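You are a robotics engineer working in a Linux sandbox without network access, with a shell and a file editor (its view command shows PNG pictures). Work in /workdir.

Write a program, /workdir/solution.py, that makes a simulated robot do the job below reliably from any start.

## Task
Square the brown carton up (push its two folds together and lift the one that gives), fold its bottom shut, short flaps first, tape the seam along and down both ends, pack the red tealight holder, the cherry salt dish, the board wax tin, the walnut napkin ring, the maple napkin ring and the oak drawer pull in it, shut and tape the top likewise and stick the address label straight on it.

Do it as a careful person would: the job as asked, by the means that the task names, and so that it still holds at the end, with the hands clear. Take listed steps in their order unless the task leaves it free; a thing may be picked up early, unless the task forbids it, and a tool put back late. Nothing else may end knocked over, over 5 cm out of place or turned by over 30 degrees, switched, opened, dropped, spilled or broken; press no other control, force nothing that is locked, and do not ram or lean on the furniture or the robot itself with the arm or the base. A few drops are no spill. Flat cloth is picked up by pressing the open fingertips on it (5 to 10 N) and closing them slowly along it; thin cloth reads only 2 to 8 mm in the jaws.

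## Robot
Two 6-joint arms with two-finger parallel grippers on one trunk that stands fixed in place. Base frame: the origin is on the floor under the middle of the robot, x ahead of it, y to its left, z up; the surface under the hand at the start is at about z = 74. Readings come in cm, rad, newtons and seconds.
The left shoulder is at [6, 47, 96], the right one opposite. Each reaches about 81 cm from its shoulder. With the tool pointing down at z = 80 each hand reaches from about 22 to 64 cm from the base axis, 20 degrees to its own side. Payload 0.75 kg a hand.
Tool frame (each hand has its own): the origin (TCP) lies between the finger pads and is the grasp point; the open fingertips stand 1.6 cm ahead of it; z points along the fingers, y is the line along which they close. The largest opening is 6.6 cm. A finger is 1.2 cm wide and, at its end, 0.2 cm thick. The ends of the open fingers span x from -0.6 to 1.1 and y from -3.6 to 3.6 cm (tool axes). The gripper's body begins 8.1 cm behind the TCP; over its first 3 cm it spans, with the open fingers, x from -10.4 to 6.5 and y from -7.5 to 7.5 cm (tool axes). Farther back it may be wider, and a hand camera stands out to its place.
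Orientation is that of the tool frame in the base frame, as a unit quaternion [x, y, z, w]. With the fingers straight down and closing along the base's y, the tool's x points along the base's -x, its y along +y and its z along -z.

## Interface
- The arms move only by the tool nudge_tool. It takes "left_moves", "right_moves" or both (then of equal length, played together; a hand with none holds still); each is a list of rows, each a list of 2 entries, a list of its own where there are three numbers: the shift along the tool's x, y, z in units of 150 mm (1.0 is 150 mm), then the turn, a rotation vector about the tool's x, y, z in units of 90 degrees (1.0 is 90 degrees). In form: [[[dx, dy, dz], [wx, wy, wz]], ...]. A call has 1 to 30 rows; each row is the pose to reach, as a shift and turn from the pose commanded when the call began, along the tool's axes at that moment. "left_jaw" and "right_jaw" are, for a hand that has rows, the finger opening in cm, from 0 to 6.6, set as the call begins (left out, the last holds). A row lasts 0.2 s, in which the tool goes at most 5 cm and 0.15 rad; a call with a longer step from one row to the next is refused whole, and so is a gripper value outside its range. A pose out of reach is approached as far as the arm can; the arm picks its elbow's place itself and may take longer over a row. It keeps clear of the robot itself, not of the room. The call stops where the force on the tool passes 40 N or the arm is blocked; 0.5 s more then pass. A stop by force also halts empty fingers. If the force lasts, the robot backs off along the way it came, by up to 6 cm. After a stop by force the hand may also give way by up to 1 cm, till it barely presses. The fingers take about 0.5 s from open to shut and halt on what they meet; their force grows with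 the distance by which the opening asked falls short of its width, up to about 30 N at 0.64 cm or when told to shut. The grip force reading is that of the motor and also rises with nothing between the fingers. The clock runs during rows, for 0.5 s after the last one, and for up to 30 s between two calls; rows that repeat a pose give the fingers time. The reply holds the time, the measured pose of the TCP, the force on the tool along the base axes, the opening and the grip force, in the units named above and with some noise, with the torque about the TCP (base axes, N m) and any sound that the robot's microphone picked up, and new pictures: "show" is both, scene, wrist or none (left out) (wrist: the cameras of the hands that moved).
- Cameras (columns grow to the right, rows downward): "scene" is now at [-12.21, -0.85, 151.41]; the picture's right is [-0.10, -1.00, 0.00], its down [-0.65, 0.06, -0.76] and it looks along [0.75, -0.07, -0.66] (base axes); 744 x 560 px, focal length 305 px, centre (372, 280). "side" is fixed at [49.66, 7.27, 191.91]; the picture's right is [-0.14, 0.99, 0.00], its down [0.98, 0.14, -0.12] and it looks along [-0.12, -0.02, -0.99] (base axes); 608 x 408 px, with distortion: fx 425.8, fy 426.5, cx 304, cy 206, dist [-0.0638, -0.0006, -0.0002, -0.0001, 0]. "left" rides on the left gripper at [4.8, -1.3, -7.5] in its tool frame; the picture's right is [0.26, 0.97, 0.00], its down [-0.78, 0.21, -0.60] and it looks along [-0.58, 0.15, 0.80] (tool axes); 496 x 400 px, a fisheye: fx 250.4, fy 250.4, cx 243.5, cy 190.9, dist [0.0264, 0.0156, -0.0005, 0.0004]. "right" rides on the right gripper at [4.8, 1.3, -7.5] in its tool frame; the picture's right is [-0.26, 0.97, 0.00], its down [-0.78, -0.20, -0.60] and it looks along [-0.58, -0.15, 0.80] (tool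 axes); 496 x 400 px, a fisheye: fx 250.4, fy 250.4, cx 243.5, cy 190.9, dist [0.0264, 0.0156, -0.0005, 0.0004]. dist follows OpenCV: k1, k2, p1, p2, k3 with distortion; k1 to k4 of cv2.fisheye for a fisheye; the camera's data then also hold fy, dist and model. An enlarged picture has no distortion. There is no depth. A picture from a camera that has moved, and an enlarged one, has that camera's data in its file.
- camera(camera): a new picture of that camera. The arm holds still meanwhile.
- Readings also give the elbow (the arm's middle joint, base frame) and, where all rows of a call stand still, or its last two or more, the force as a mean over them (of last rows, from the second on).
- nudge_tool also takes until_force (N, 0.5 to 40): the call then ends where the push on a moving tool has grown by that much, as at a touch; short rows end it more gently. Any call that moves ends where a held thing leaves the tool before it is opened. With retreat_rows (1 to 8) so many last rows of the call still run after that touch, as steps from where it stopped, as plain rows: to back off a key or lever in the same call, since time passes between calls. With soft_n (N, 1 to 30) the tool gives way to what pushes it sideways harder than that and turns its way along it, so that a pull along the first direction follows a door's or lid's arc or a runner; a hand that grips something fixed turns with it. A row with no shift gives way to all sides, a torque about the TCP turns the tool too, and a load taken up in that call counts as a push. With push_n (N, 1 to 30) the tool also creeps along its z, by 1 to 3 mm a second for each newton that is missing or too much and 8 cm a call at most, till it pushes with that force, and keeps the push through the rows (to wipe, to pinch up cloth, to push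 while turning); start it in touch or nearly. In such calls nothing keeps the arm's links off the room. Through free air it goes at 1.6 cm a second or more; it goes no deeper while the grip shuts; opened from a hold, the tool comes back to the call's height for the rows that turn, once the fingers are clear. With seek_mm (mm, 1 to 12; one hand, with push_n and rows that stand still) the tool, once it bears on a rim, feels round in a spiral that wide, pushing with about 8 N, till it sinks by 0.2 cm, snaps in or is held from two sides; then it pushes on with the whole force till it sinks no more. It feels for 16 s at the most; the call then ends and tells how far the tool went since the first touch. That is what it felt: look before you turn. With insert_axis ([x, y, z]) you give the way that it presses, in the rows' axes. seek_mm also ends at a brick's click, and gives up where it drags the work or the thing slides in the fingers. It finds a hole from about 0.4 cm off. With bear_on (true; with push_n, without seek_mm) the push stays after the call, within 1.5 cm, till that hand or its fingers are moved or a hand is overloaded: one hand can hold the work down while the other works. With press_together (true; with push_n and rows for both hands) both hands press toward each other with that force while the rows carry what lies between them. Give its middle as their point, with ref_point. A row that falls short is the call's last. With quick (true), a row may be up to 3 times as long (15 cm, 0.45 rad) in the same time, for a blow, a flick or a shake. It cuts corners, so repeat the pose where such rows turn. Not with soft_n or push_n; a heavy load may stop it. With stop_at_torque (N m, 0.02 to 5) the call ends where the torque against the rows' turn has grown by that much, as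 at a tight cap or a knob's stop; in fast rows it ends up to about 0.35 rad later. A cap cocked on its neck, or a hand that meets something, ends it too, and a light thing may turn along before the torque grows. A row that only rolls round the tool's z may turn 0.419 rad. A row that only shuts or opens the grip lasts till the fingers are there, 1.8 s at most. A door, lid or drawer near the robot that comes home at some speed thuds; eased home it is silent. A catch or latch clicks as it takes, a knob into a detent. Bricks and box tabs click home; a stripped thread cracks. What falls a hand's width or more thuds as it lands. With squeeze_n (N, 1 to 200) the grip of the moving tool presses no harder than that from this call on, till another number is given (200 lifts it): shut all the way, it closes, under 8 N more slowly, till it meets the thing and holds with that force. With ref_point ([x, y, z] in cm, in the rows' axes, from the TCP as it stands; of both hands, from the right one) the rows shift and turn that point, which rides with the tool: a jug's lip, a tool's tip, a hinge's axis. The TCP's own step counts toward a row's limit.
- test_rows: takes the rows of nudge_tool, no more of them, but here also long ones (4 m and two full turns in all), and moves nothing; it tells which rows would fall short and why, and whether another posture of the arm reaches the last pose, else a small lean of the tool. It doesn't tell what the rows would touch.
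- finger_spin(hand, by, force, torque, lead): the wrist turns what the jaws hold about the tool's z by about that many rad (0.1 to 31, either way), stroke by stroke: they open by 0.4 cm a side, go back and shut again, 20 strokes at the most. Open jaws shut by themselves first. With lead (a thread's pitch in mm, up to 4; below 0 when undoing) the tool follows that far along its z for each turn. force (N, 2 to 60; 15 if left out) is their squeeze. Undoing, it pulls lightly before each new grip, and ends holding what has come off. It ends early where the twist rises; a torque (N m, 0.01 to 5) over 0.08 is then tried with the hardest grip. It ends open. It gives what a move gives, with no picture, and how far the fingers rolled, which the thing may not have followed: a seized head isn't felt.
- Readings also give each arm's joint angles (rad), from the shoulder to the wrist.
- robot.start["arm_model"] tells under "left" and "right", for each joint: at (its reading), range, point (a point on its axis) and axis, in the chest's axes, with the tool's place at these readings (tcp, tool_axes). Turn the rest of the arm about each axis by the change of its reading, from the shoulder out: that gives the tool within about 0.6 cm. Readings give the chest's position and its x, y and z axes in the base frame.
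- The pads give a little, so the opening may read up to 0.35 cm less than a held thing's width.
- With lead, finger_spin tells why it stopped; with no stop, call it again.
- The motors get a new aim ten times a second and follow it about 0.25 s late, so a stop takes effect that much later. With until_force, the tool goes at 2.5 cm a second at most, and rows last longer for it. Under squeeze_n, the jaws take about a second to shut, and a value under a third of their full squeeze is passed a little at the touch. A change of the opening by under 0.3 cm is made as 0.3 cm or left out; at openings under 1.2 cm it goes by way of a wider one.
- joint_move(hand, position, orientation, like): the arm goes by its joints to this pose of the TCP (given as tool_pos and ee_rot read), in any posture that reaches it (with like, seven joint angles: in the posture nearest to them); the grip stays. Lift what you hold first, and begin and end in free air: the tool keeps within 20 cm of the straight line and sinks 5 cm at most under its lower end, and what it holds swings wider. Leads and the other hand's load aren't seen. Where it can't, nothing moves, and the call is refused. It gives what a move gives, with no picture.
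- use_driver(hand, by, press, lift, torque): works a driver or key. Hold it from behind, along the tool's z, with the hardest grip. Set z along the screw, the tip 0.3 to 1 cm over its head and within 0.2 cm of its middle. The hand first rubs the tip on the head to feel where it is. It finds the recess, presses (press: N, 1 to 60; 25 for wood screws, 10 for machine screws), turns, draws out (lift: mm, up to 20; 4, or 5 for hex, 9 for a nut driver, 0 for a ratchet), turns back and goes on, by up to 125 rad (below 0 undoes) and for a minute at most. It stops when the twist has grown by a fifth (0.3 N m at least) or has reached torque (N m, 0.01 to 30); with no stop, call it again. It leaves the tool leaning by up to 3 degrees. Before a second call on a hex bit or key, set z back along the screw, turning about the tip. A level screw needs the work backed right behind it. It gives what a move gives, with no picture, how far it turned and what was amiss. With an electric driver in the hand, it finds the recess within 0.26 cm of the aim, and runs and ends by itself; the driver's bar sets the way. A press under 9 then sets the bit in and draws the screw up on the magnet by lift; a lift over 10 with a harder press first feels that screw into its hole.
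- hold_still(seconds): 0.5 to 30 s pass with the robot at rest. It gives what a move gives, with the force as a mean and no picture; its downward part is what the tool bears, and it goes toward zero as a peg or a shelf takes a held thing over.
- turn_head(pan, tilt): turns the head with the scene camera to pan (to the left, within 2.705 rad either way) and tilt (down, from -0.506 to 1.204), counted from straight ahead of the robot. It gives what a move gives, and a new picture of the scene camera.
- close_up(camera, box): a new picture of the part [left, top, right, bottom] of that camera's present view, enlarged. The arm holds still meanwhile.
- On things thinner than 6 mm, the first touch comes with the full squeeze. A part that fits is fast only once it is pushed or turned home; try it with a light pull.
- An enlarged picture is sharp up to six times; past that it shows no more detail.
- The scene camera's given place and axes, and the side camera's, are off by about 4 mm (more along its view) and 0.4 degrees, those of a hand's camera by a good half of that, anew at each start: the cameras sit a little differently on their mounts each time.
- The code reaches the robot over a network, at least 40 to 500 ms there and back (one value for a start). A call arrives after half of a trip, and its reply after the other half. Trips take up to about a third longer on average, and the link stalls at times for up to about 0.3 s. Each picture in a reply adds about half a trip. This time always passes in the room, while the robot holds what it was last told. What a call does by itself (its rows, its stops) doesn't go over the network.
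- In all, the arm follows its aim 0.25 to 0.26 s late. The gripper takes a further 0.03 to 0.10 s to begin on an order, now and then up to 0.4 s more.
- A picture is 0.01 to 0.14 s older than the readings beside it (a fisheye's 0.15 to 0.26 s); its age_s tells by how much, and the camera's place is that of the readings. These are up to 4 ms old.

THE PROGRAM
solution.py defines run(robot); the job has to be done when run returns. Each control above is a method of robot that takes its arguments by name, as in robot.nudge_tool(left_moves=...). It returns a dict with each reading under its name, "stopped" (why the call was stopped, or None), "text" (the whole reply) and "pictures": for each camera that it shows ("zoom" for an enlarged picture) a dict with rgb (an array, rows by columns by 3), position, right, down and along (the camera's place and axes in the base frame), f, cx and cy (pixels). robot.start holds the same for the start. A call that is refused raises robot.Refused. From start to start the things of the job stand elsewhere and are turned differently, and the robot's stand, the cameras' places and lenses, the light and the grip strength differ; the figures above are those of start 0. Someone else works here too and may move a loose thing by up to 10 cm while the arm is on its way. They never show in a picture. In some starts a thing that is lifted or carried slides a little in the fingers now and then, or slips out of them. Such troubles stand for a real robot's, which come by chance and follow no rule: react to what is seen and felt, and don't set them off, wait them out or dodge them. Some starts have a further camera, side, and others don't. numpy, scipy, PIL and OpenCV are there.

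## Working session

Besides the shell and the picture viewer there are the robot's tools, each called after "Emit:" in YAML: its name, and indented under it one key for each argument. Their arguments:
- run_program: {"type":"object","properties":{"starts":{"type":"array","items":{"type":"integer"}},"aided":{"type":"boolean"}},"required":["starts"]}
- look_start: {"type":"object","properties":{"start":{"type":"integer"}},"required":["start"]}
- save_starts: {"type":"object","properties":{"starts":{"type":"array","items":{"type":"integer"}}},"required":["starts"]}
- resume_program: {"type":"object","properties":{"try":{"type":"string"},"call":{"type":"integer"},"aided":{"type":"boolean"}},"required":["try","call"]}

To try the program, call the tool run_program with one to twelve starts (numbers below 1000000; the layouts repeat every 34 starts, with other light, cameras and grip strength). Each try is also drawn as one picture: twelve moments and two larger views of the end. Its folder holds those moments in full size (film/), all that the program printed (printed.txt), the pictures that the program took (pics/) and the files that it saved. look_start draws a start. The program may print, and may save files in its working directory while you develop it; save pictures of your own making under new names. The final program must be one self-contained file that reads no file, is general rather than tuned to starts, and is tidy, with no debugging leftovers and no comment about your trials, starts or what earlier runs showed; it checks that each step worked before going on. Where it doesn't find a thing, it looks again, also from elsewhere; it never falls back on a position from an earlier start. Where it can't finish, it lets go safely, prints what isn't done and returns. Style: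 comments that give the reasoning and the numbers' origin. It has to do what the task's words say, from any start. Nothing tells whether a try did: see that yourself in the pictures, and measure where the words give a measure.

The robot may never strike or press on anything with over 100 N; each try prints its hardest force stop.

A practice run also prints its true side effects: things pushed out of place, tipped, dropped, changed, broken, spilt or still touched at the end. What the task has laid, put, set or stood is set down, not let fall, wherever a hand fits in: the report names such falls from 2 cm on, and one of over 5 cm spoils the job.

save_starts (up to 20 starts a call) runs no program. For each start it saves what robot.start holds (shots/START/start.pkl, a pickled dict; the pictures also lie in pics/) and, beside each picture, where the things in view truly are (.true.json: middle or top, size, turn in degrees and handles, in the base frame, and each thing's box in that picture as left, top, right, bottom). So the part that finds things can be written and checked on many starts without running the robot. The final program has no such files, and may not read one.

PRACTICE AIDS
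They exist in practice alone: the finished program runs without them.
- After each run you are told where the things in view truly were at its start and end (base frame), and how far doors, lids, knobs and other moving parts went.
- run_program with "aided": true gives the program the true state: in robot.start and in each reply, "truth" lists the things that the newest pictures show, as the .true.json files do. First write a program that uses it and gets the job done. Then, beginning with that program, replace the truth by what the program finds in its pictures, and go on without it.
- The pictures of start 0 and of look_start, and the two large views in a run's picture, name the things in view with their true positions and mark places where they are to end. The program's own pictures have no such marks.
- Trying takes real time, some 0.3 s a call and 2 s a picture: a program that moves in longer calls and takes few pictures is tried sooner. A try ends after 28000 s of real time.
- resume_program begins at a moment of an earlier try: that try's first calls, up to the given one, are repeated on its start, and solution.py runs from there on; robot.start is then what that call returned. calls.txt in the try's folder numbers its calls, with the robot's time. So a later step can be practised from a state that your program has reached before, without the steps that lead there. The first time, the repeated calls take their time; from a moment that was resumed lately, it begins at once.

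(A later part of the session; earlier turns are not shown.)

```bash
cd /workdir; cat dev/p/h_tape.py; cat dev/p/g_fold.py
```

```text
# ---------------------------------------------------------------------------------------------
# Taping
# ---------------------------------------------------------------------------------------------

class Taping(GunHandling):
    # Tool axes in the gun's frame. The fingers' slant lets the wrist follow all of the gun's pitches.
    HELD = frame_zy(leaning((-X, 30)), -Y)
    # For each N of their squeeze, the pads hold 1.4 N cm before the handle twists between them and
    # wedges them apart, and then 0.23 N cm more for each degree.
    HOLD, GIVE = 1.4, 0.23
    # The heavy gun is carried low, and tipped only so far that it would fall back on its plate.
    CARRIED = 0.7
    # What the scene camera sees of the standing gun: the roll, the roller and the tape between them.
    MARKS = np.concatenate([circle(5.3 * Z, 5.4, -140, 140, 24), circle(5.3 * Z, 3.75, count=24),
                            circle(0.5 * Z, 5.4, -130, -50, 8),
                            circle(ROLLER + 2.5 * Z, 1.22, count=12),
                            line((4.8, 2.5, 5.3), (9.5, -6.6, 5.3), 1)[3:],
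                            line((11.6, -6.7, 0.5), (11.6, -6.7, 5.3), 1)])

    def __init__(self, bench):
        super().__init__(bench)
        self.held = self.HELD  # the tool's axes in the frame of an upright gun
        self.aside = 0.0  # by how much the roller is aimed left of the seam, to end up on it
        self.squeeze = None  # the force of the grip on the handle

    def holding(self, roller, axes, force=NONE):
        """The hand's pose for a place of the roller, the gun's axes and a push on the roller.

        Pushed, the gun turns between the pads about the fingers' length, so the hand turns back
        by as much; else the push would fall short, and the roller would bear on one end only.
        """
        R = axes @ self.held
        lever = R @ self.right.push_at
        weight, middle = self.right.load[0]
        torque = (np.cross(lever, force) + np.cross(R @ middle, weight)) @ axes[:, 2]
        torque /= np.clip(self.squeeze, 23, 30)  # the range in which HOLD and GIVE apply
        twist = (torque - np.clip(torque, -self.HOLD, self.HOLD)) / self.GIVE
        return roller - lever, turn(R[:, 2], -twist / (R[:, 2] @ axes[:, 2])) @ R, force

    def over_table(self, roller, axes, clearance):
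        """The hand's pose for a gun whose roller is over a point, and which clears the table."""
        height = TABLE + clearance - ((self.HULL - ROLLER) @ axes[2]).min()
        return level(roller) + height * Z + axes @ (self.GRIP - ROLLER), axes @ self.HELD

    def way_up(self, place):
        """Lifted flat, the gun would swing in the jaws; so it is tipped up with its head down."""
        return [self.at_handle(place, self.HELD)] + [
            self.over_table(placed(ROLLER, *place), tipped_gun(share, place[2]),
                            np.interp(share, [0, 0.2, 0.5, self.CARRIED], [0, 0.6, 0.8, 3]))
            for share in np.linspace(0.1, self.CARRIED, 7)]

    def beside_carton(self):
        """Where the gun leaves the table: near the shoulder, which lifts more from there."""
        carton = self.carton
        return self.over_table(carton.centre + 19 * carton.e - 17 * carton.n,
                               tipped_gun(self.CARRIED, carton.yaw + 20), 3)

    def near_seam(self, along, aside, up, pitch):
        carton = self.carton
        return self.holding(carton.top + along * carton.e + aside * carton.n + up * Z,
                            gun_axes(pitch, carton.e))

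    def lifting_place(self):
        """The nearest place at which the hand clears the deck and the wrist can stand the gun up."""
        gun = self.gun

        def room(place):
            return self.room(gun.points(place)[::4])

        tight = min(room(gun.place) - 0.2, 1)
        for change in by_size(range(-12, 13), range(-8, 13, 2), range(-24, 25, 8)):
            way = self.way_up(gun.place + change)
            head = np.concatenate([p + (self.HULL - self.GRIP) @ self.HELD @ R.T for p, R in way[3:]])
            way = [raised(way[0], by) for by in (14, 10, 6, 3)] + way
            spare = change.any()  # for the error of the slide
            # With the standing gun over 62 cm from its axis, the shoulder stalls.
            lever = np.linalg.norm(level(gun.at(ROLLER, gun.place + change) - self.right.shoulder))
            if (lever < 62 - spare and self.right.ease(*way) > 4 + 2 * spare and
                    self.room(np.r_[swept(way, 5), head]) > 0.4 + 0.4 * spare and
                    all(room(gun.place + change * share) > tight for share in (0.33, 0.67, 1))):
                log('  gun', gun.place.round(1), change)
                return gun.place + change
        raise Trouble('there is no room to stand the tape gun up')

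    def lift_gun(self):
        self.held, self.aside = self.HELD, 0.0
        self.squeeze = self.body.reading['right_grasp_force']
        self.right.load = [(self.WEIGHT, self.HELD.T @ (self.MIDDLE - self.GRIP))]
        self.right.push_at = self.HELD.T @ (ROLLER - self.GRIP)
        self.body.go(self.right, self.way_up(self.gun.place), step=1.5, twist=0.07)
        log_gun(self, 'stands')
        self.body.go(self.right, self.beside_carton(), step=2, twist=0.07)
        log_gun(self, 'beside')

    def lay_gun_down(self):
        """From wherever it is: off the carton, over to its place and down the way it came."""
        body, right, carton = self.body, self.right, self.carton
        way = self.way_up(self.gun.place)
        p, R = right.aim[:2]
        roller = p + R @ right.push_at
        if (roller - carton.top) @ carton.n > -12:
            rise = carton.top[2] + 6 - roller[2]
            # A stalled shoulder lifts again only once the hand has come nearer to it.
            body.go(right, [(p + up * Z - 4 * carton.n, R) for up in (min(rise, 1), rise)], step=1.5)
            body.go(right, [self.near_seam(4, -17, 5, 65), self.beside_carton()], step=2, twist=0.07)
            log_gun(self, 'beside')
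        else:
            way = way[:1 + np.argmin([np.linalg.norm(pose[0] - p) for pose in way])]
        body.go(right, way[::-1], step=1.5, twist=0.07)

    def return_gun(self):
        """Lays it down where it was lifted. If it has slipped out, it is fetched from where it fell."""
        right = self.right
        for _ in range(5):
            with suppress(Halted):
                if self.holds_gun():
                    self.lay_gun_down()
                    self.let_gun_go()
                    return
        print('The tape gun has left the fingers before it was laid down.')
        log('RETRY gun slipped', Dev.n)
        self.fell_at = right.aim[0] + right.aim[1] @ right.push_at
        with suppress(Trouble):  # it is tried again when the gun is needed
            self.bench.regain()
            self.slide_home()

    def measure_gun(self):
        """The gun's weight tilts it in the jaws, by up to 12 degrees or 4 cm at the roller."""
        p, R = self.body.pose(self.right)
        axes = R @ self.HELD.T

        def strokes(slip):  # a rotation vector in degrees, and a shift along the handle
            return p + slip[3] * axes[:, 0] + (self.MARKS - self.GRIP) @ (axes @ spin(rad(slip[:3]))).T

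        def merit(slip, blur=4):  # flat pads leave it little room to turn about its other axes
            return edges.agreement(strokes(slip), blur).mean() - (0.005, 0, 0.01, 0.02) @ slip ** 2

        edges = self.bench.edges(strokes(np.zeros(4)), 5)
        slip = max((vec(0, tilt, twist, 0) for tilt in range(-8, 17) for twist in (-2, 0, 2)),
                   key=merit)
        for blur, share in ((4, 1), (1, 0.3)):
            slip, fit = climb(lambda trial: merit(trial, blur), slip, share * vec(1, 1, 1, 0.3), 3)
        log('  gun in hand', slip.round(1), f'{fit:.2f}')
        if fit < 0.45:  # it has slid farther than its weight takes it
            raise Trouble("the tape gun doesn't sit right in the fingers")
        tilt = rad(slip[1]) * Y
        self.right.push_at = self.HELD.T @ (spin(tilt) @ (ROLLER - self.GRIP) + slip[3] * X)
        # Set quite upright, it would swing back by two thirds of the tilt at the first push. Left
        # to lean by over 7 degrees, it would stand on the roller's rim and keel over farther.
        self.held = spin(rad(max(slip[1] / 3, slip[1] - 6)) * Y).T @ self.HELD

    def roll(self, *spots, step=0.7, twist=0.05):
        """Takes the roller through spots: along the seam, up from the top, pitch, push along, push up.

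        Tape sticks to the seam only within about 1.5 cm of it, so each call corrects the next.
        """
        carton = self.carton
        self.body.heard = []  # dev
        # Twisted by a wall's push, the gun yields to the right: by so many cm per N on the near
        # wall, where its weight adds to the twist, and by 0.7 of that on the far one.
        drift = np.interp(self.squeeze, (21, 25, 33), (0.32, 0.2, 0.09))
        self.body.go(self.right, [
            self.holding(carton.top + along * carton.e + up * Z +
                         (self.aside + drift * max(-push, 0.7 * push)) * carton.n,
                         gun_axes(pitch, carton.e), push * carton.e + push_up * Z)
            for along, up, pitch, push, push_up in spots], step=step, twist=twist)
        twisted = (self.body.pose(self.right)[1] - self.right.aim[1]) @ self.right.push_at
        off = (self.body.lag(self.right) + twisted) @ carton.n + self.aside
        self.aside = np.clip(self.aside - 0.6 * off, -1.2, 1.2)
        log_gun(self, str(spots[-1]))
        if spots[-1][:2] in Dev.shots: log_side(self, str(spots[-1]))

    def hold_aside(self):
        """The left hand leaves the seam to the gun and presses near the long wall instead."""
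        carton, body = self.carton, self.body
        p, R, _ = self.left.aim
        body.go(self.left, [(p + 1.5 * Z, R), (p + 5 * Z - carton.e + 2 * carton.n, R),
                            (p + 6 * Z + 10 * carton.n, R)], step=2)
        R = frame_zx(leaning((carton.n, 38)), -carton.n)
        spot = carton.top + 6.5 * carton.n
        self.fly(self.left, tip_at(spot + 5 * Z + 2.5 * carton.n, R), left_jaw=0)
        self.press(self.left, [tip_at(spot + 1.5 * Z, R), tip_at(spot + 0.2 * Z, R, 18 * Z)])

    def lay_strip(self):
        """Up the far wall, along the seam and down the near wall; the roller is lifted at the edges."""
        body = self.body
        wall, top = LENGTH / 2 + CARD + 1.25, 1.35  # the roller's middle when it touches them
        far, near = 6, -6  # the walls' push on the roller; tape sticks from about 4.5 N on
        body.go(self.right, [self.near_seam(17, -16, 1, 70), self.near_seam(17, -4, 4, 87)],
                step=2.5, twist=0.06)
        self.measure_gun()
        self.roll((17, 3, 88, 0, 0), (wall + 1.5, -5, 94, 0, 0), step=2)
        self.roll((wall, -5, 105, 0, 0))
        self.roll((wall, -5, 105, far, 0))
        self.roll((wall, -3, 105, far, 0))
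        self.roll((wall, -0.8, 105, far, 0))
        self.roll((wall, -0.8, 102, 0, 0), (wall + 0.5, 0.8, 98, 0, 0), (wall - 0.5, 2.6, 95, 0, 0),
                  (8.3, 2.6, 90, 0, 0))
        self.roll((8.3, top, 90, 0, 8))
        self.roll((6.5, top, 88, 0, 8))
        self.hold_aside()
        self.roll((1.5, top, 83, 0, 8))
        self.roll((-4, top, 77, 0, 8))
        self.roll((-9.8, top, 72, 0, 8))
        self.roll((-9.8, top, 72, 0, 0), (-10, 2.6, 70, 0, 0), (-14, 2.3, 55, 0, 0))
        # The tape bridges the corner only if the roller comes down within 2 cm of it.
        self.roll((-14, -1.45, 38, 0, 0), (-wall, -1.45, 38, 0, 0))
        self.roll((-wall, -1.45, 38, near, 0))
        self.roll((-wall, -5.4, 38, near, 0), step=0.4)
        # From a pitch of 47 on, the blade meets the wall and cuts the tape.
        self.roll((-wall, -5.2, 53, -3, 0))
        self.roll((-wall, -5.2, 53, 0, 0), (-wall - 2, -4, 55, 0, 0))
        self.roll((-16, 0, 65, 0, 0), (-16, 6, 72, 0, 0), step=2, twist=0.08)

    def across(self, view, points, first, last):
        """The tints on lines across the seam, from first to last cm left of some points."""
        offsets = np.linspace(first, last, 49)[:, None] * self.carton.n
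        return sample(view.tints(), view.project(points[..., None, :] + offsets))

    def seam_taped(self, view):
        """A bare seam shows as a line that is darker by about 0.7; the tape hides it."""
        alongs = np.linspace(-10.2, 10.2, 12)[:, None] + np.linspace(-0.3, 0.3, 5)
        light = self.across(view, self.carton.top + alongs[..., None] * self.carton.e, -1.2, 1.2)
        light = light[..., 2].mean(axis=1)
        log('  seam', (100 * (np.median(light, axis=1) - light.min(axis=1))).round().astype(int))
        return np.all(np.median(light, axis=1) - light.min(axis=1) < 0.2)

    def end_taped(self, view, way):
        """On the walls the tape is more orange than the card beside it, by 0.35 or more."""
        points = self.carton.top + (LENGTH / 2 + CARD) * way - np.arange(1, 5.1, 0.25)[:, None] * Z
        middle, *sides = (self.across(view, points, *band).mean(axis=1) @ vec(1, -1, 0)
                          for band in ((-1.5, 1.5), (3.3, 4.5), (-4.5, -3.3)))
        log('  end', (10 * (middle - np.max(sides, axis=0))).round().astype(int))
        return np.all(middle - np.max(sides, axis=0) > 0.15)

    def inspect(self):
        """Looks for the tape on the seam and on both ends; only a hand's camera sees the far one."""
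        scene = self.bench.see_carton().view
        carton = self.carton
        e, n = carton.e, carton.n
        end = (LENGTH / 2 + CARD) * e
        pose = carton.top + end + 5.6 * e - 3 * n + 3 * Z, frame_zx(0.4 * n - 0.9 * Z, e)
        beside = pose[0] - 10 * n + 4 * Z, pose[1]
        self.fly(self.right, beside, right_jaw=6.6)
        self.body.go(self.right, pose, hold=1)
        behind = self.bench.hand_view(self.right, carton.top + end - 3 * Z, 6)
        self.body.go(self.right, beside)
        self.bench.retire(self.right)
        log_view(self, 'far leg', behind); log_view(self, 'taped', scene)
        parts = {'the far end': self.end_taped(behind, e), 'the seam': self.seam_taped(scene),
                 'the near end': self.end_taped(scene, -e)}
        bare = [part for part, taped in parts.items() if not taped]
        if bare:
            raise Trouble('tape is missing on ' + ' and '.join(bare))

    def fetch(self):
        if self.fell_at is not None:
            self.slide_home()
            self.bench.see_carton(reach=4)

    def make_ready(self):
        self.bench.spot(self.gun)
        self.slide_gun(self.lifting_place())

    def run(self):
        """Tapes the flaps that the left hand holds shut."""
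        self.grip_gun(self.HELD)
        try:
            self.lift_gun()
            self.lay_strip()
        finally:
            self.return_gun()
        self.rise(3, self.left)
        self.bench.draw_back()
        self.inspect()


# ---------------------------------------------------------------------------------------------
# Folding the flaps at the carton's upper end
# ---------------------------------------------------------------------------------------------

def on_flap(angle, radius, force=0):
    """A fingertip on the outer face of a flap: (inward, up) from the crease, and the flap's push."""
    along = vec(np.sin(rad(angle)), np.cos(rad(angle)))
    out = vec(-along[1], along[0])
    return radius * along + CARD * out, force * out


def in_air(inward, up):
    return vec(inward, up), vec(0, 0)


class Folding(Step):
    """Opposite flaps are always pushed at once, since the carton is too light to stay put."""

    def at_short_flaps(self, spot, push, leans):
        """Left hand at the near flap, right hand at the far one, each leaning outward.

        They also lean to their own sides, from tips on the other side of the seam, so that their
        bodies pass between the long flaps.
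        """
        carton, poses = self.carton, []
        for side, lean in zip((-1, 1), leans):
            out, aside = side * carton.e, side * carton.n
            point = (carton.top + (LENGTH / 2 + CARD / 2 - spot[0]) * out + 2.5 * aside
                     + (spot[1] - 0.6) * Z)
            poses.append(tip_at(point, frame_zx(leaning((-aside, 15), (out, lean)), -aside),
                                push[1] * Z - push[0] * out))
        return poses

    def at_long_flaps(self, spot, push, lean):
        """Each hand at the long flap on its side, leaning outward, with its block outside."""
        carton, poses = self.carton, []
        for out, block_side in ((carton.n, carton.n), (-carton.n, 0.6 * carton.e - carton.n)):
            point = carton.top + (WIDTH / 2 + CARD / 2 - spot[0]) * out + (spot[1] - 0.2) * Z
            poses.append(tip_at(point, frame_zx(leaning((out, lean)), -block_side),
                                push[1] * Z - push[0] * out))
        return poses

    def aside(self, poses, by, up):
        return [(pose[0] + side * by * self.carton.n + up * Z, pose[1])
                for pose, side in zip(poses, (1, -1))]

    def spread_long_flaps(self):
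        """Bends the long flaps out and down, which makes room for the hand that packs."""
        self.reach(self.at_long_flaps(*in_air(-2, 16), 15), left_jaw=0, right_jaw=0)
        self.hands([self.at_long_flaps(*in_air(2.5, up), 12) for up in (10.5, 6.3)], step=2)
        self.hands([self.at_long_flaps(*in_air(*spot), 10)
                    for spot in ((-2, 6.3), (-5, 4.5), (-6.5, 2), (-6.5, 0.3))], step=1)
        self.body.wait(3)
        self.hands([self.at_long_flaps(*in_air(*spot), 12)
                    for spot in ((-5, 4), (-3, 9), (-6, 15))], step=2)
        self.bench.retire()
        self.bench.carton = self.carton.changed([4, 6], -45)
        self.bench.see_carton(shape=[4, 5, 6, 7], arm=self.left)
        if self.carton.flaps[LONG].max() > -30:
            raise Trouble('a long flap has sprung back')

    def fold_short_flaps(self):
        """A crease springs back by up to 60 degrees, so the flaps go well into the carton."""
        start = in_air(-2.8 + min(0, 6.3 * np.sin(rad(self.carton.flaps[SHORT].min()))), 6.3)
        poses = self.at_short_flaps(*start, (15, -8))
        self.reach(self.aside(poses, 16, 7), left_jaw=0, right_jaw=0)
        self.hands([self.aside(poses, 4, 2.5), poses], step=2.5)
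        for angle, radius, force, leans in ((-3, 6.3, 0, (15, -8)), (10, 6.3, 8, (15, -3)),
                                            (35, 6.3, 7, (16, 5)), (65, 6.2, 7, (18, 12)),
                                            (90, 5.6, 7, (18, 14)), (115, 5, 6, (10, 9)),
                                            (138, 4.6, 6, (3, 3)), (149, 4.4, 7, (0, 0))):
            self.hands([self.at_short_flaps(*on_flap(angle, radius, force), leans)], step=1)
            log_flaps(self, f'short {angle}')
        self.body.wait(12)
        self.hands([self.at_short_flaps(*in_air(*spot), leans) for spot, leans in (
            ((3.5, -1), (5, 3)), ((3, 5), (10, 3)), ((3, 9.5), (15, -8)))], step=1.5)
        self.hands([self.aside([arm.aim for arm in self.body.arms], by, up)
                    for by, up in ((5, 2.5), (13, 6))])
        log_flaps(self, 'short free')

    def short_flaps_down(self):
        self.bench.carton = self.carton.changed([5, 7], 88)
        edges = self.bench.see_carton()
        for flap in SHORT:
            down, up = (max(self.carton.flap_fit(edges, flap, angle) for angle in angles)
                        for angles in (range(76, 125, 4), range(-20, 60, 4)))
            log(f'  flap {flap} down {down:.2f} up {up:.2f}')
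            if up > down + 0.1:
                self.bench.carton = self.carton.changed(4 + flap, 0)
        return self.carton.flaps[SHORT].min() > 0

    def fold_long_flaps(self):
        first = min(self.carton.flaps[LONG].min(), 0)
        outside = on_flap(first, 6.5)[0] + vec(-3.2, 0)
        self.reach(self.at_long_flaps(*in_air(outside[0] - 1, 16), 32))
        self.hands([self.at_long_flaps(*in_air(*outside), 32)], step=2.5)

        def push(*stages, **options):
            self.hands([self.at_long_flaps(*on_flap(angle, 6.4, force), 32) for angle, force in stages],
                       step=1, **options)
            log_flaps(self, f'long {stages[-1]}')

        push((first, 0), (first + 12, 4), (max(first + 30, 0), 7))
        # At 25 degrees they meet the edges of short flaps that aren't quite level, and have to
        # wedge them down. The hands stay 1 cm farther apart than aimed, or 3 if that hasn't worked.
        for force in (8, 13, 18, 23):
            push((35, force), hold=2)
            if (self.body.lag(self.left) - self.body.lag(self.right)) @ self.carton.n < 1.8:
                break
        else:
            push((first, 0))
            raise Trouble('the long flaps jam on the short ones')
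        push((60, 8), (80, 8), (91, 10))
        self.body.wait(6)
        self.hands([self.at_long_flaps(*in_air(*spot), 30)
                    for spot in ((4.5, 4), (2, 8), (-4, 13))], step=2)
        self.bench.carton = self.carton.changed([4, 6], 52)

    def hold_shut(self):
        """The open left hand comes down astride the seam before the long flaps have sprung back far."""
        carton, body = self.carton, self.body
        R = frame_zy(-Z + 0.15 * carton.e, carton.n)
        spot = carton.top - 4 * carton.e
        self.bench.retire(self.right)
        self.fly(self.left, tip_at(spot + 9 * Z, R), left_jaw=6.6)
        log_flaps(self, 'above')
        self.press(self.left, [tip_at(spot + 4.5 * Z, R), tip_at(spot + 0.5 * Z, R, 6 * Z),
                               tip_at(spot, R, 15 * Z)])
        if body.lag(self.left)[2] > 0.25:  # the tape would fix the flaps as they stand
            log_flaps(self, 'harder')
            self.press(self.left, tip_at(spot, R, 23 * Z))
        if body.lag(self.left)[2] > 0.25:  # nearer to the seam, the fingers have a longer lever
            log_flaps(self, 'narrower')
            body.go(self.left, tip_at(spot + 2 * Z, R), step=1)
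            body.jaws(self.left, 3)
            self.press(self.left, [tip_at(spot + 0.5 * Z, R, 6 * Z), tip_at(spot, R, 23 * Z)])
        if body.lag(self.left)[2] > 0.4:
            log_flaps(self, 'not flat')
            raise Trouble("the long flaps can't be pressed flat")
        log_flaps(self, 'held'); log_hand(self, 'held', self.left)
        self.bench.carton = carton.changed([3, 4, 5, 6, 7], 90)
        self.bench.see_carton(hidden=0.11)  # by the hand, and the seam perhaps by tape

    def shut(self):
        self.bench.retire()
        self.bench.see_carton(shape=[4, 5, 6, 7], arm=self.left)
        if self.carton.flaps[LONG].max() < 25:  # else an earlier attempt has got beyond this
            self.fold_short_flaps()
            if not self.short_flaps_down():
                raise Trouble('a short flap has stayed up')
        self.fold_long_flaps()
        self.hold_shut()
```

```bash
cd /workdir; sed -n 2209p /tmp/f.py; cat dev/p/d_bench.py; sed -n '/^class FallenGun/,/^class [A-Z]/p' dev/p/c_things.py | head -80
```

```text
        for index in np.argsort(lacks, kind='stable')[:np.sum(lacks <= self.lack(gun, gun.place) * 0.7)]:


# ---------------------------------------------------------------------------------------------
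# The bench: what stands where, and how the arms and the camera really sit
# ---------------------------------------------------------------------------------------------

def hand_points(opening):
    """Points on the outside of a gripper, in its tool frame."""
    points = [(x, side * (opening / 2 + y), z) for side in (1, -1)
              for z, xs, y in ((1.6, (-0.2, 0.9), 0.15), (-1.4, (-1.3, 1.5), 1.5),
                               (-3.2, (-2.1, 2.1), 2.4), (-5, (-2.9, 2.9), 2.8)) for x in xs]
    for xs, ys, zs in (((-3, 3), np.linspace(-7.6, 7.6, 7), (-7.5, -10)),       # the fingers' rail
                       ((4.3, 6.3), (-2.3, 0, 2.3), (-7.3, -9.5)),              # the hand camera
                       ((-6, -9, -11.5), (-2.3, 2.3), (-8.3, -12.5)),           # a block opposite it
                       ((-3.5, 0, 3.5), (-3.5, 0, 3.5), (-14, -17, -20))):      # the wrist
        points += itertools.product(xs, ys, zs)
    return np.array(points, float)


def swept(poses, opening):
    """The same points for a hand in some poses."""
    return np.concatenate([pose[0] + hand_points(opening) @ pose[1].T for pose in poses])


def read_pose(reading, arm):
    return (vec(*reading[arm.name + '_tool_pos']),
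            Rotation.from_quat(reading[arm.name + '_ee_rot']).as_matrix())


def park(arm):
    """Where a hand waits, out of the camera's view of the table."""
    return vec(25, 44 * arm.side, 104), DOWN


class Bench:
    """Knows the table's things and keeps the calibration."""

    # Fingertip x, y (toward the hand's own side) and z, the wrist's lean along x and along that y,
    # and the hand's yaw. Chosen so that the camera sees both tips and each joint's error shows.
    SHOWS = [(24, 37, 88, 15, -20, 20), (33, 29, 87, 25, 25, 0), (42, 38, 87, 30, 25, 0),
             (45, 38, 87, -15, 15, 60), (30, 23, 87, -5, 35, 20), (24, 28, 102, -10, 20, 40),
             (25, 23, 102, 15, 5, 60), (29, 9, 96, 25, 25, 20), (45, 4, 88, -5, 0, 0),
             (27, 1, 88, 15, 35, 10), (29, -14, 88, 15, 30, 10), (27, -10, 102, 15, 30, -10)]
    # How large the errors are expected to be, after the robot's description: see Arm.calibrate
    # and View.remount for their order.
    ARM_ERRORS = np.r_[rad([1, 0.7, 0.7, 3, 3, 3]), 0.8, 0.8, 0.4, rad([0.3, 0.3])]
    ERRORS = np.r_[ARM_ERRORS, ARM_ERRORS, 0.4, 0.4, 0.6, rad([0.4, 0.4, 0.4])]

    def __init__(self, body):
        self.body = body
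        self.errors = np.zeros(28)  # in units of ERRORS
        self.shots, self.touches = [], []
        self.whole = None
        self.goods = make_goods()  # those that are still to be packed
        self.board, self.gun, self.label = make_board(), make_gun(), make_label()
        self.carton, self.surveyed = None, False
        self.stand = None  # x, y and yaw at which the carton is to be taped
        self.front = None  # x of the table's front edge
        self.back = self.card_end = None  # x of the standing card's foot, and y of its right end

    # ----- looking -----

    def prepare(self):
        self.anchor()
        self.whole = self.body.call('turn_head', pan=0, tilt=0.8)['pictures']['scene']
        self.calibrate()
        self.survey()

    def close_up(self, camera, size, pixels, spare):
        low, high = pixels.min(axis=0), pixels.max(axis=0)
        part = size * np.clip(np.max((high - low + 2 * spare) / size), 1 / 6, 0.99)
        corner = np.clip((low + high - part) / 2, 0, size - 1 - part)
        box = [int(v) for v in np.r_[corner, corner + part]]
        return self.body.call('close_up', camera=camera, box=box)['pictures']['zoom']

    def view(self, points, margin=0):
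        """A close-up by the scene camera that shows the points with a margin in cm."""
        points = np.reshape(points, (-1, 3))
        mount = (self.errors * self.ERRORS)[22:]
        whole = View(self.whole, mount)
        spare = margin * whole.scale(points.mean(axis=0))
        return View(self.close_up('scene', whole.size, whole.project(points), spare), mount)

    def hand_view(self, arm, points, margin=0):
        """Likewise by a hand's camera, a fisheye: its pixels grow with the angle from its axis."""
        start, (p, R) = self.body.start, self.body.pose(arm)
        whole = View(start['pictures'][arm.name]).carried(read_pose(start, arm), (p, R))
        local = (np.reshape(points, (-1, 3)) - whole.position) @ whole.axes.T
        aside = np.linalg.norm(local[:, :2], axis=1, keepdims=True)
        pixels = whole.centre + whole.f * np.arctan2(aside, local[:, 2:]) * local[:, :2] / aside
        spare = margin * whole.f / np.linalg.norm(local.mean(axis=0))
        picture = self.close_up(arm.name, whole.size, pixels, spare)
        return View(picture).carried(read_pose(self.body.reading, arm), (p, R))

    def edges(self, points, margin=0):
        return Edges(self.view(points, margin))

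    def retire(self, *arms):
        self.body.move(**{arm.name: self.body.arc(arm, park(arm)) for arm in arms or self.body.arms},
                       step=4.8, twist=0.14)

    def anchor(self):
        self.retire()
        for arm in self.body.arms:
            self.body.anchor(arm)

    def let_go(self, arm):
        """What a hand still carries is set down before the fingers open."""
        body = self.body
        if arm.jaw == 0 and body.opening(arm) > 0.15:
            if arm.load:
                with suppress(Halted):
                    body.shift(arm, (TABLE + 2 - arm.aim[0][2]) * Z, step=1, until_force=12)
            body.jaws(arm, min(body.opening(arm) + 2.5, 6.6))
        arm.load, arm.push_at = [], TIP

    def draw_back(self):
        """After a failed step: each hand lets go, backs off along its fingers, rises and is parked."""
        for arm in self.body.arms:
            self.let_go(arm)
            p, R = arm.aim[:2]
            p = p - 3 * R[:, 2]
            if p[2] < 98:
                with suppress(Halted):
                    self.body.go(arm, [(p, R), (vec(*p[:2], 98), R)], step=1.5)
        self.anchor()

    def regain(self):
        """Makes ready for another attempt at a step."""
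        self.draw_back()
        if self.surveyed:
            self.see_carton(reach=4, others=self.carton.variants(), arm=self.body.left)

    def looks(self, points, reach, arm=None):
        """Pictures and how far to search them: near the points, then as far off as someone may
        have moved a thing. With a free hand, then also with that hand aside and by its camera.
        """
        for reach in (reach, 12.0):
            yield self.edges(points, reach), reach
        if arm:
            self.retire(arm)
            yield self.edges(points, 26), 26.0
            middle = np.reshape(points, (-1, 3)).mean(axis=0)
            outward = unit(level(middle - arm.shoulder))
            pose = level(middle) - 16 * outward + 100 * Z, frame_zx(-Z, -outward)
            self.body.go(arm, self.body.arc(arm, pose), step=4.8, twist=0.14, hold=2,
                         **{arm.name + '_jaw': 6.6})
            edges = Edges(self.hand_view(arm, points, 12))
            self.retire(arm)
            yield edges, 12.0

    def spot(self, thing):
        """Finds a thing again. The hand on its side of the table has to be free."""
        arm = self.body.left if thing.place[1] > 0 else self.body.right
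        for edges, reach in self.looks(thing.points(), 3.0, arm):
            place, merit = self.search(thing, edges, reach)
            log('  spot', thing.name, reach, place.round(1), f'{merit:.2f}')
            if merit > thing.enough:
                thing.place = place
                return
        raise Trouble(f"the {thing.name} can't be seen")

    def search(self, thing, edges, reach):
        """Its best place near the last one, and the merit there."""
        if thing in self.goods and self.surveyed:
            # The other wares, the carton and the table's front could all pass for a wooden ware.
            others = [other.points() for other in self.goods if other is not thing]
            front = block((10, -30, TABLE), (self.front + 1, 80, TABLE))
            edges.leave_out([*others, *self.carton.panels(), front])
        return thing.find(edges, thing.place, (reach, reach))

    def spot_ware(self, ware):
        """Likewise for a ware, which stands lower if it is no longer on the board."""
        def on_board():
            return self.board.distance(placed(NONE, *ware.place)) <= 0

        self.spot(ware)
        if on_board() != (ware.foot > 0):
            self.spot(self.board)
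            ware.foot = BOARD * on_board()
            self.spot(ware)

    def spot_fallen(self, ware):
        """A ware that has slipped out may have bounced a good way, and may have turned over."""
        for edges, reach in self.looks(ware.points(), 18.0, self.body.left):
            found = [(*self.search(ware.resting(tilt), edges, reach), tilt) for tilt in ware.tilts]
            place, merit, tilt = max(found, key=lambda lead: lead[1])
            log('  fallen', ware.name, reach, place.round(1), tilt, f1([f[1] * 10 for f in found]), [Dev.seen.get(ware.name, {}).get(k) for k in ('centre', 'tilt')])
            ware.resting(tilt)
            if merit > 0.3:  # wood shows faintly on the bare table
                ware.place, ware.enough = place, min(0.4, 0.8 * merit)
                return
        raise Trouble(f"the {ware.name} can't be found again")

    def see_carton(self, shape=(), reach=2.0, others=(), arm=None, hidden=0.0):
        """Finds the carton again, or one of some other guesses, and fits the named state entries.

        Hidden is the share of its edges that can't be expected to show.
        """
        for edges, reach in self.looks(self.carton.panels(), reach, arm):
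            turns = range(-8, 9, 4) if reach < 12 else range(-45, 46, 5)
            found = [guess.located(edges, (reach, reach), turns) for guess in (self.carton, *others)]
            if shape:
                found = [guess.refined(edges, [0, 1, 2, *shape], [0.4, 0.4, 1] + [4] * len(shape))
                         for guess in found]
            carton = max(found, key=lambda guess: guess.fit)
            log_seen(carton)
            enough = 0.36 if carton.flaps.max() > 45 else 0.46  # open flaps show best
            if carton.fit + hidden > enough:
                self.carton = carton
                return edges
        raise Trouble("the carton isn't where or how it should be")

    def survey(self):
        """Finds everything on the table; the hands are out of the way."""
        edges = self.edges([(21, 0, TABLE), (78, 0, TABLE), (45, -66, TABLE), (45, 60, TABLE)])
        self.front = self.table_front(edges)
        self.back, self.card_end = self.find_card(edges.view)
        for thing, near, reach in ((self.board, (50, 30), (22, 28)), (self.gun, (48, -25), (20, 25)),
                                   (self.label, (52, -45), (22, 22))):
            thing.place = thing.find(edges, vec(*near), reach)[0]
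            self.spot(thing)
        edges = self.edges(self.board.at(self.board.spots), 6)
        for ware in self.goods:
            ware.place, merit = ware.find(edges, self.board.place[:2], (16, 16))
            if merit < 0.5:
                self.spot_ware(ware)
        edges = self.edges(block((22, -36, TABLE), (66, 36, TABLE)))
        self.carton = Carton([44, 0, 0] + FLAT).located(edges, (16, 22), range(-180, 180, 3))
        self.see_carton(arm=self.body.left)
        self.surveyed = True

    @staticmethod
    def table_front(edges):
        """The farthest long edge across the view; the deck hides the table nearer than x = 22."""
        shifts = np.arange(22, 34, 0.25)[:, None] * X
        scores = np.max([edges.sweep(line(vec(-lean, -40, TABLE), vec(lean, 40, TABLE)), shifts, 1)
                         for lean in np.arange(-2, 2.1, 0.25)], axis=0)
        return np.max(shifts[scores > 0.7, 0], initial=22.0)

    @staticmethod
    def find_card(view):
        """The wide patch of white behind the carton is the instruction card, which is 42 cm wide."""
        grid = np.stack(np.meshgrid(np.arange(50, 90.0), np.arange(-36, 27.0), TABLE), -1)[:, :, 0]
        tints = sample(view.tints(), view.project(grid))
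        white = (np.linalg.norm(tints[..., :2] - WHITE[:2], axis=-1) < 0.12) & (tints[..., 2] > -0.15)
        x, y, _ = grid[ndimage.binary_opening(white, np.ones((9, 2)))].T
        foot = np.min(x, initial=76.0)
        y = y * (foot - view.position[0]) / (x - view.position[0])  # its higher parts look wider
        return foot, max(min(np.min(y, initial=0), np.max(y, initial=0) - 42) - 2, -33)

    def room(self, points, without=()):
        """The least distance from points (last but one axis) to what is not to be touched."""
        things = [self.board, self.gun, self.label] + self.goods
        gaps = [thing.distance(points) for thing in things if thing not in without]
        gaps.append(np.maximum(points[..., 0] - DECK_FRONT, points[..., 2] - DECK_TOP) - 1)
        card = self.back + 0.4 * (points[..., 2] - TABLE)  # it leans back, behind the carton
        beside = np.maximum(self.card_end - points[..., 1], points[..., 1] - 25)
        gaps.append(np.where(beside > 0, 99, card - points[..., 0]))
        gaps.append(points[..., 1] - self.label.place[1] + 15)  # a wall may stand right of the feeder
        return np.min(gaps, axis=(0, -1))

    # ----- calibrating -----

    def calibrate(self):
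        """Shows the camera each open hand in twelve poses and fits the errors to what it saw."""
        body, self.shots = self.body, []
        for arm in body.arms:
            for x, y, z, ahead, aside, yaw in self.SHOWS:
                R = frame_zy(leaning((X, ahead), (arm.side * Y, aside)), heading(90 + arm.side * yaw))
                pose = tip_at(vec(x, arm.side * y, z), R)
                body.go(arm, body.arc(arm, pose), step=4.8, twist=0.14, hold=1,
                        **{arm.name + '_jaw': 6.6})
                view = self.view(pose[0], 8)
                self.shots.append(FingerShot(view, arm, *body.joints(arm)))
            self.retire(arm)
        for shot in self.shots:
            shot.search(2.8)  # the tips lie up to 2.5 cm from where they are read
        for noise in (15, 5):
            self.adjust(noise)
        for reach, noise in ((12, 3), (6, 1.5), (3, 1)):
            for shot in self.shots:
                shot.snap(reach)
            self.adjust(noise)
        for arm in body.arms:
            misses = np.concatenate([shot.misses() for shot in self.shots if shot.arm is arm])
            if np.sum(np.abs(misses) < 1) < 200:  # of some 800 outline points
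                raise Trouble(f'the {arm.name} fingers could not be made out')
        for shot in self.shots:
            shot.forget_picture()

    def adjust(self, noise=1.0):
        """Least squares over the finger outlines, the touches of the table and the priors."""
        def apply(errors):
            errors = errors * self.ERRORS
            self.body.left.calibrate(errors[:11])
            self.body.right.calibrate(errors[11:22])
            for shot in self.shots:
                shot.view.remount(errors[22:])

        def residuals(errors):
            apply(errors)
            misses = np.concatenate([shot.misses() for shot in self.shots]) / noise
            # Stray marks count little, and about nine neighbouring marks make one measurement.
            misses = np.sign(misses) * np.sqrt(2 * np.log1p(misses ** 2 / 2)) / 3
            heights = [lowest(*arm.true_pose(q)) + fine[2] - TABLE for arm, q, fine in self.touches]
            return np.r_[misses, np.divide(heights, 0.06), errors]

        self.errors = least_squares(residuals, self.errors, max_nfev=25, ftol=1e-4).x
        apply(self.errors)
        for arm in self.body.arms:
            arm.aim = arm.true_pose(arm.q) + arm.aim[2:]


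def lowest(p, R):
    """Height of the shut fingertips' lowest corner."""
    return (p + block((-0.16, -0.14, 1.6), (0.84, 0.14, 1.6)) @ R.T)[:, 2].min()
class FallenGun(Thing):
    """The gun at rest with its axes turned, known by the outlines of its parts."""

    def __init__(self, axes):
        self.axes = axes
        self.lift = -(np.concatenate(HEAD + [HANDLE]) @ axes[2]).min() * Z
        self.parts = [self.lying(part) for part in HEAD + [HANDLE]]
        spots = [*ring_of_spots(5, 2.9), ROLLER - Z, ROLLER + Z,
                 *((x, -2.6, 3.1) for x in range(-18, -7, 2))]
        super().__init__('tape gun', np.concatenate(self.parts), NO_STROKES, self.lying(spots),
                         [ORANGE] * 12 + [RED] * 6, [], 360)

    def lying(self, points):
        return np.asarray(points, float) @ self.axes.T + self.lift

    def strokes(self, view, place):
        return np.concatenate([silhouette(view, self.at(part, place)) for part in self.parts])


def make_label():
    """The label in its feeder: origin under the label's middle, its free end toward -x."""
    marks = np.concatenate([rectangle(-5, 5, -3.5, 3.5, 7.5),
                            rectangle(-2.6, 9.15, -5.9, 5.9, 7.3)[12:36]])
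    spots = [(x, y, 7.5) for x in (-4.5, -1, 1.5, 4.5) for y in (-3.1, 3.1)]
    return Thing('address label', None, marks, spots, WHITE, [(-5, 9.3, -6, 6, 0, 7.6)], 360)
```

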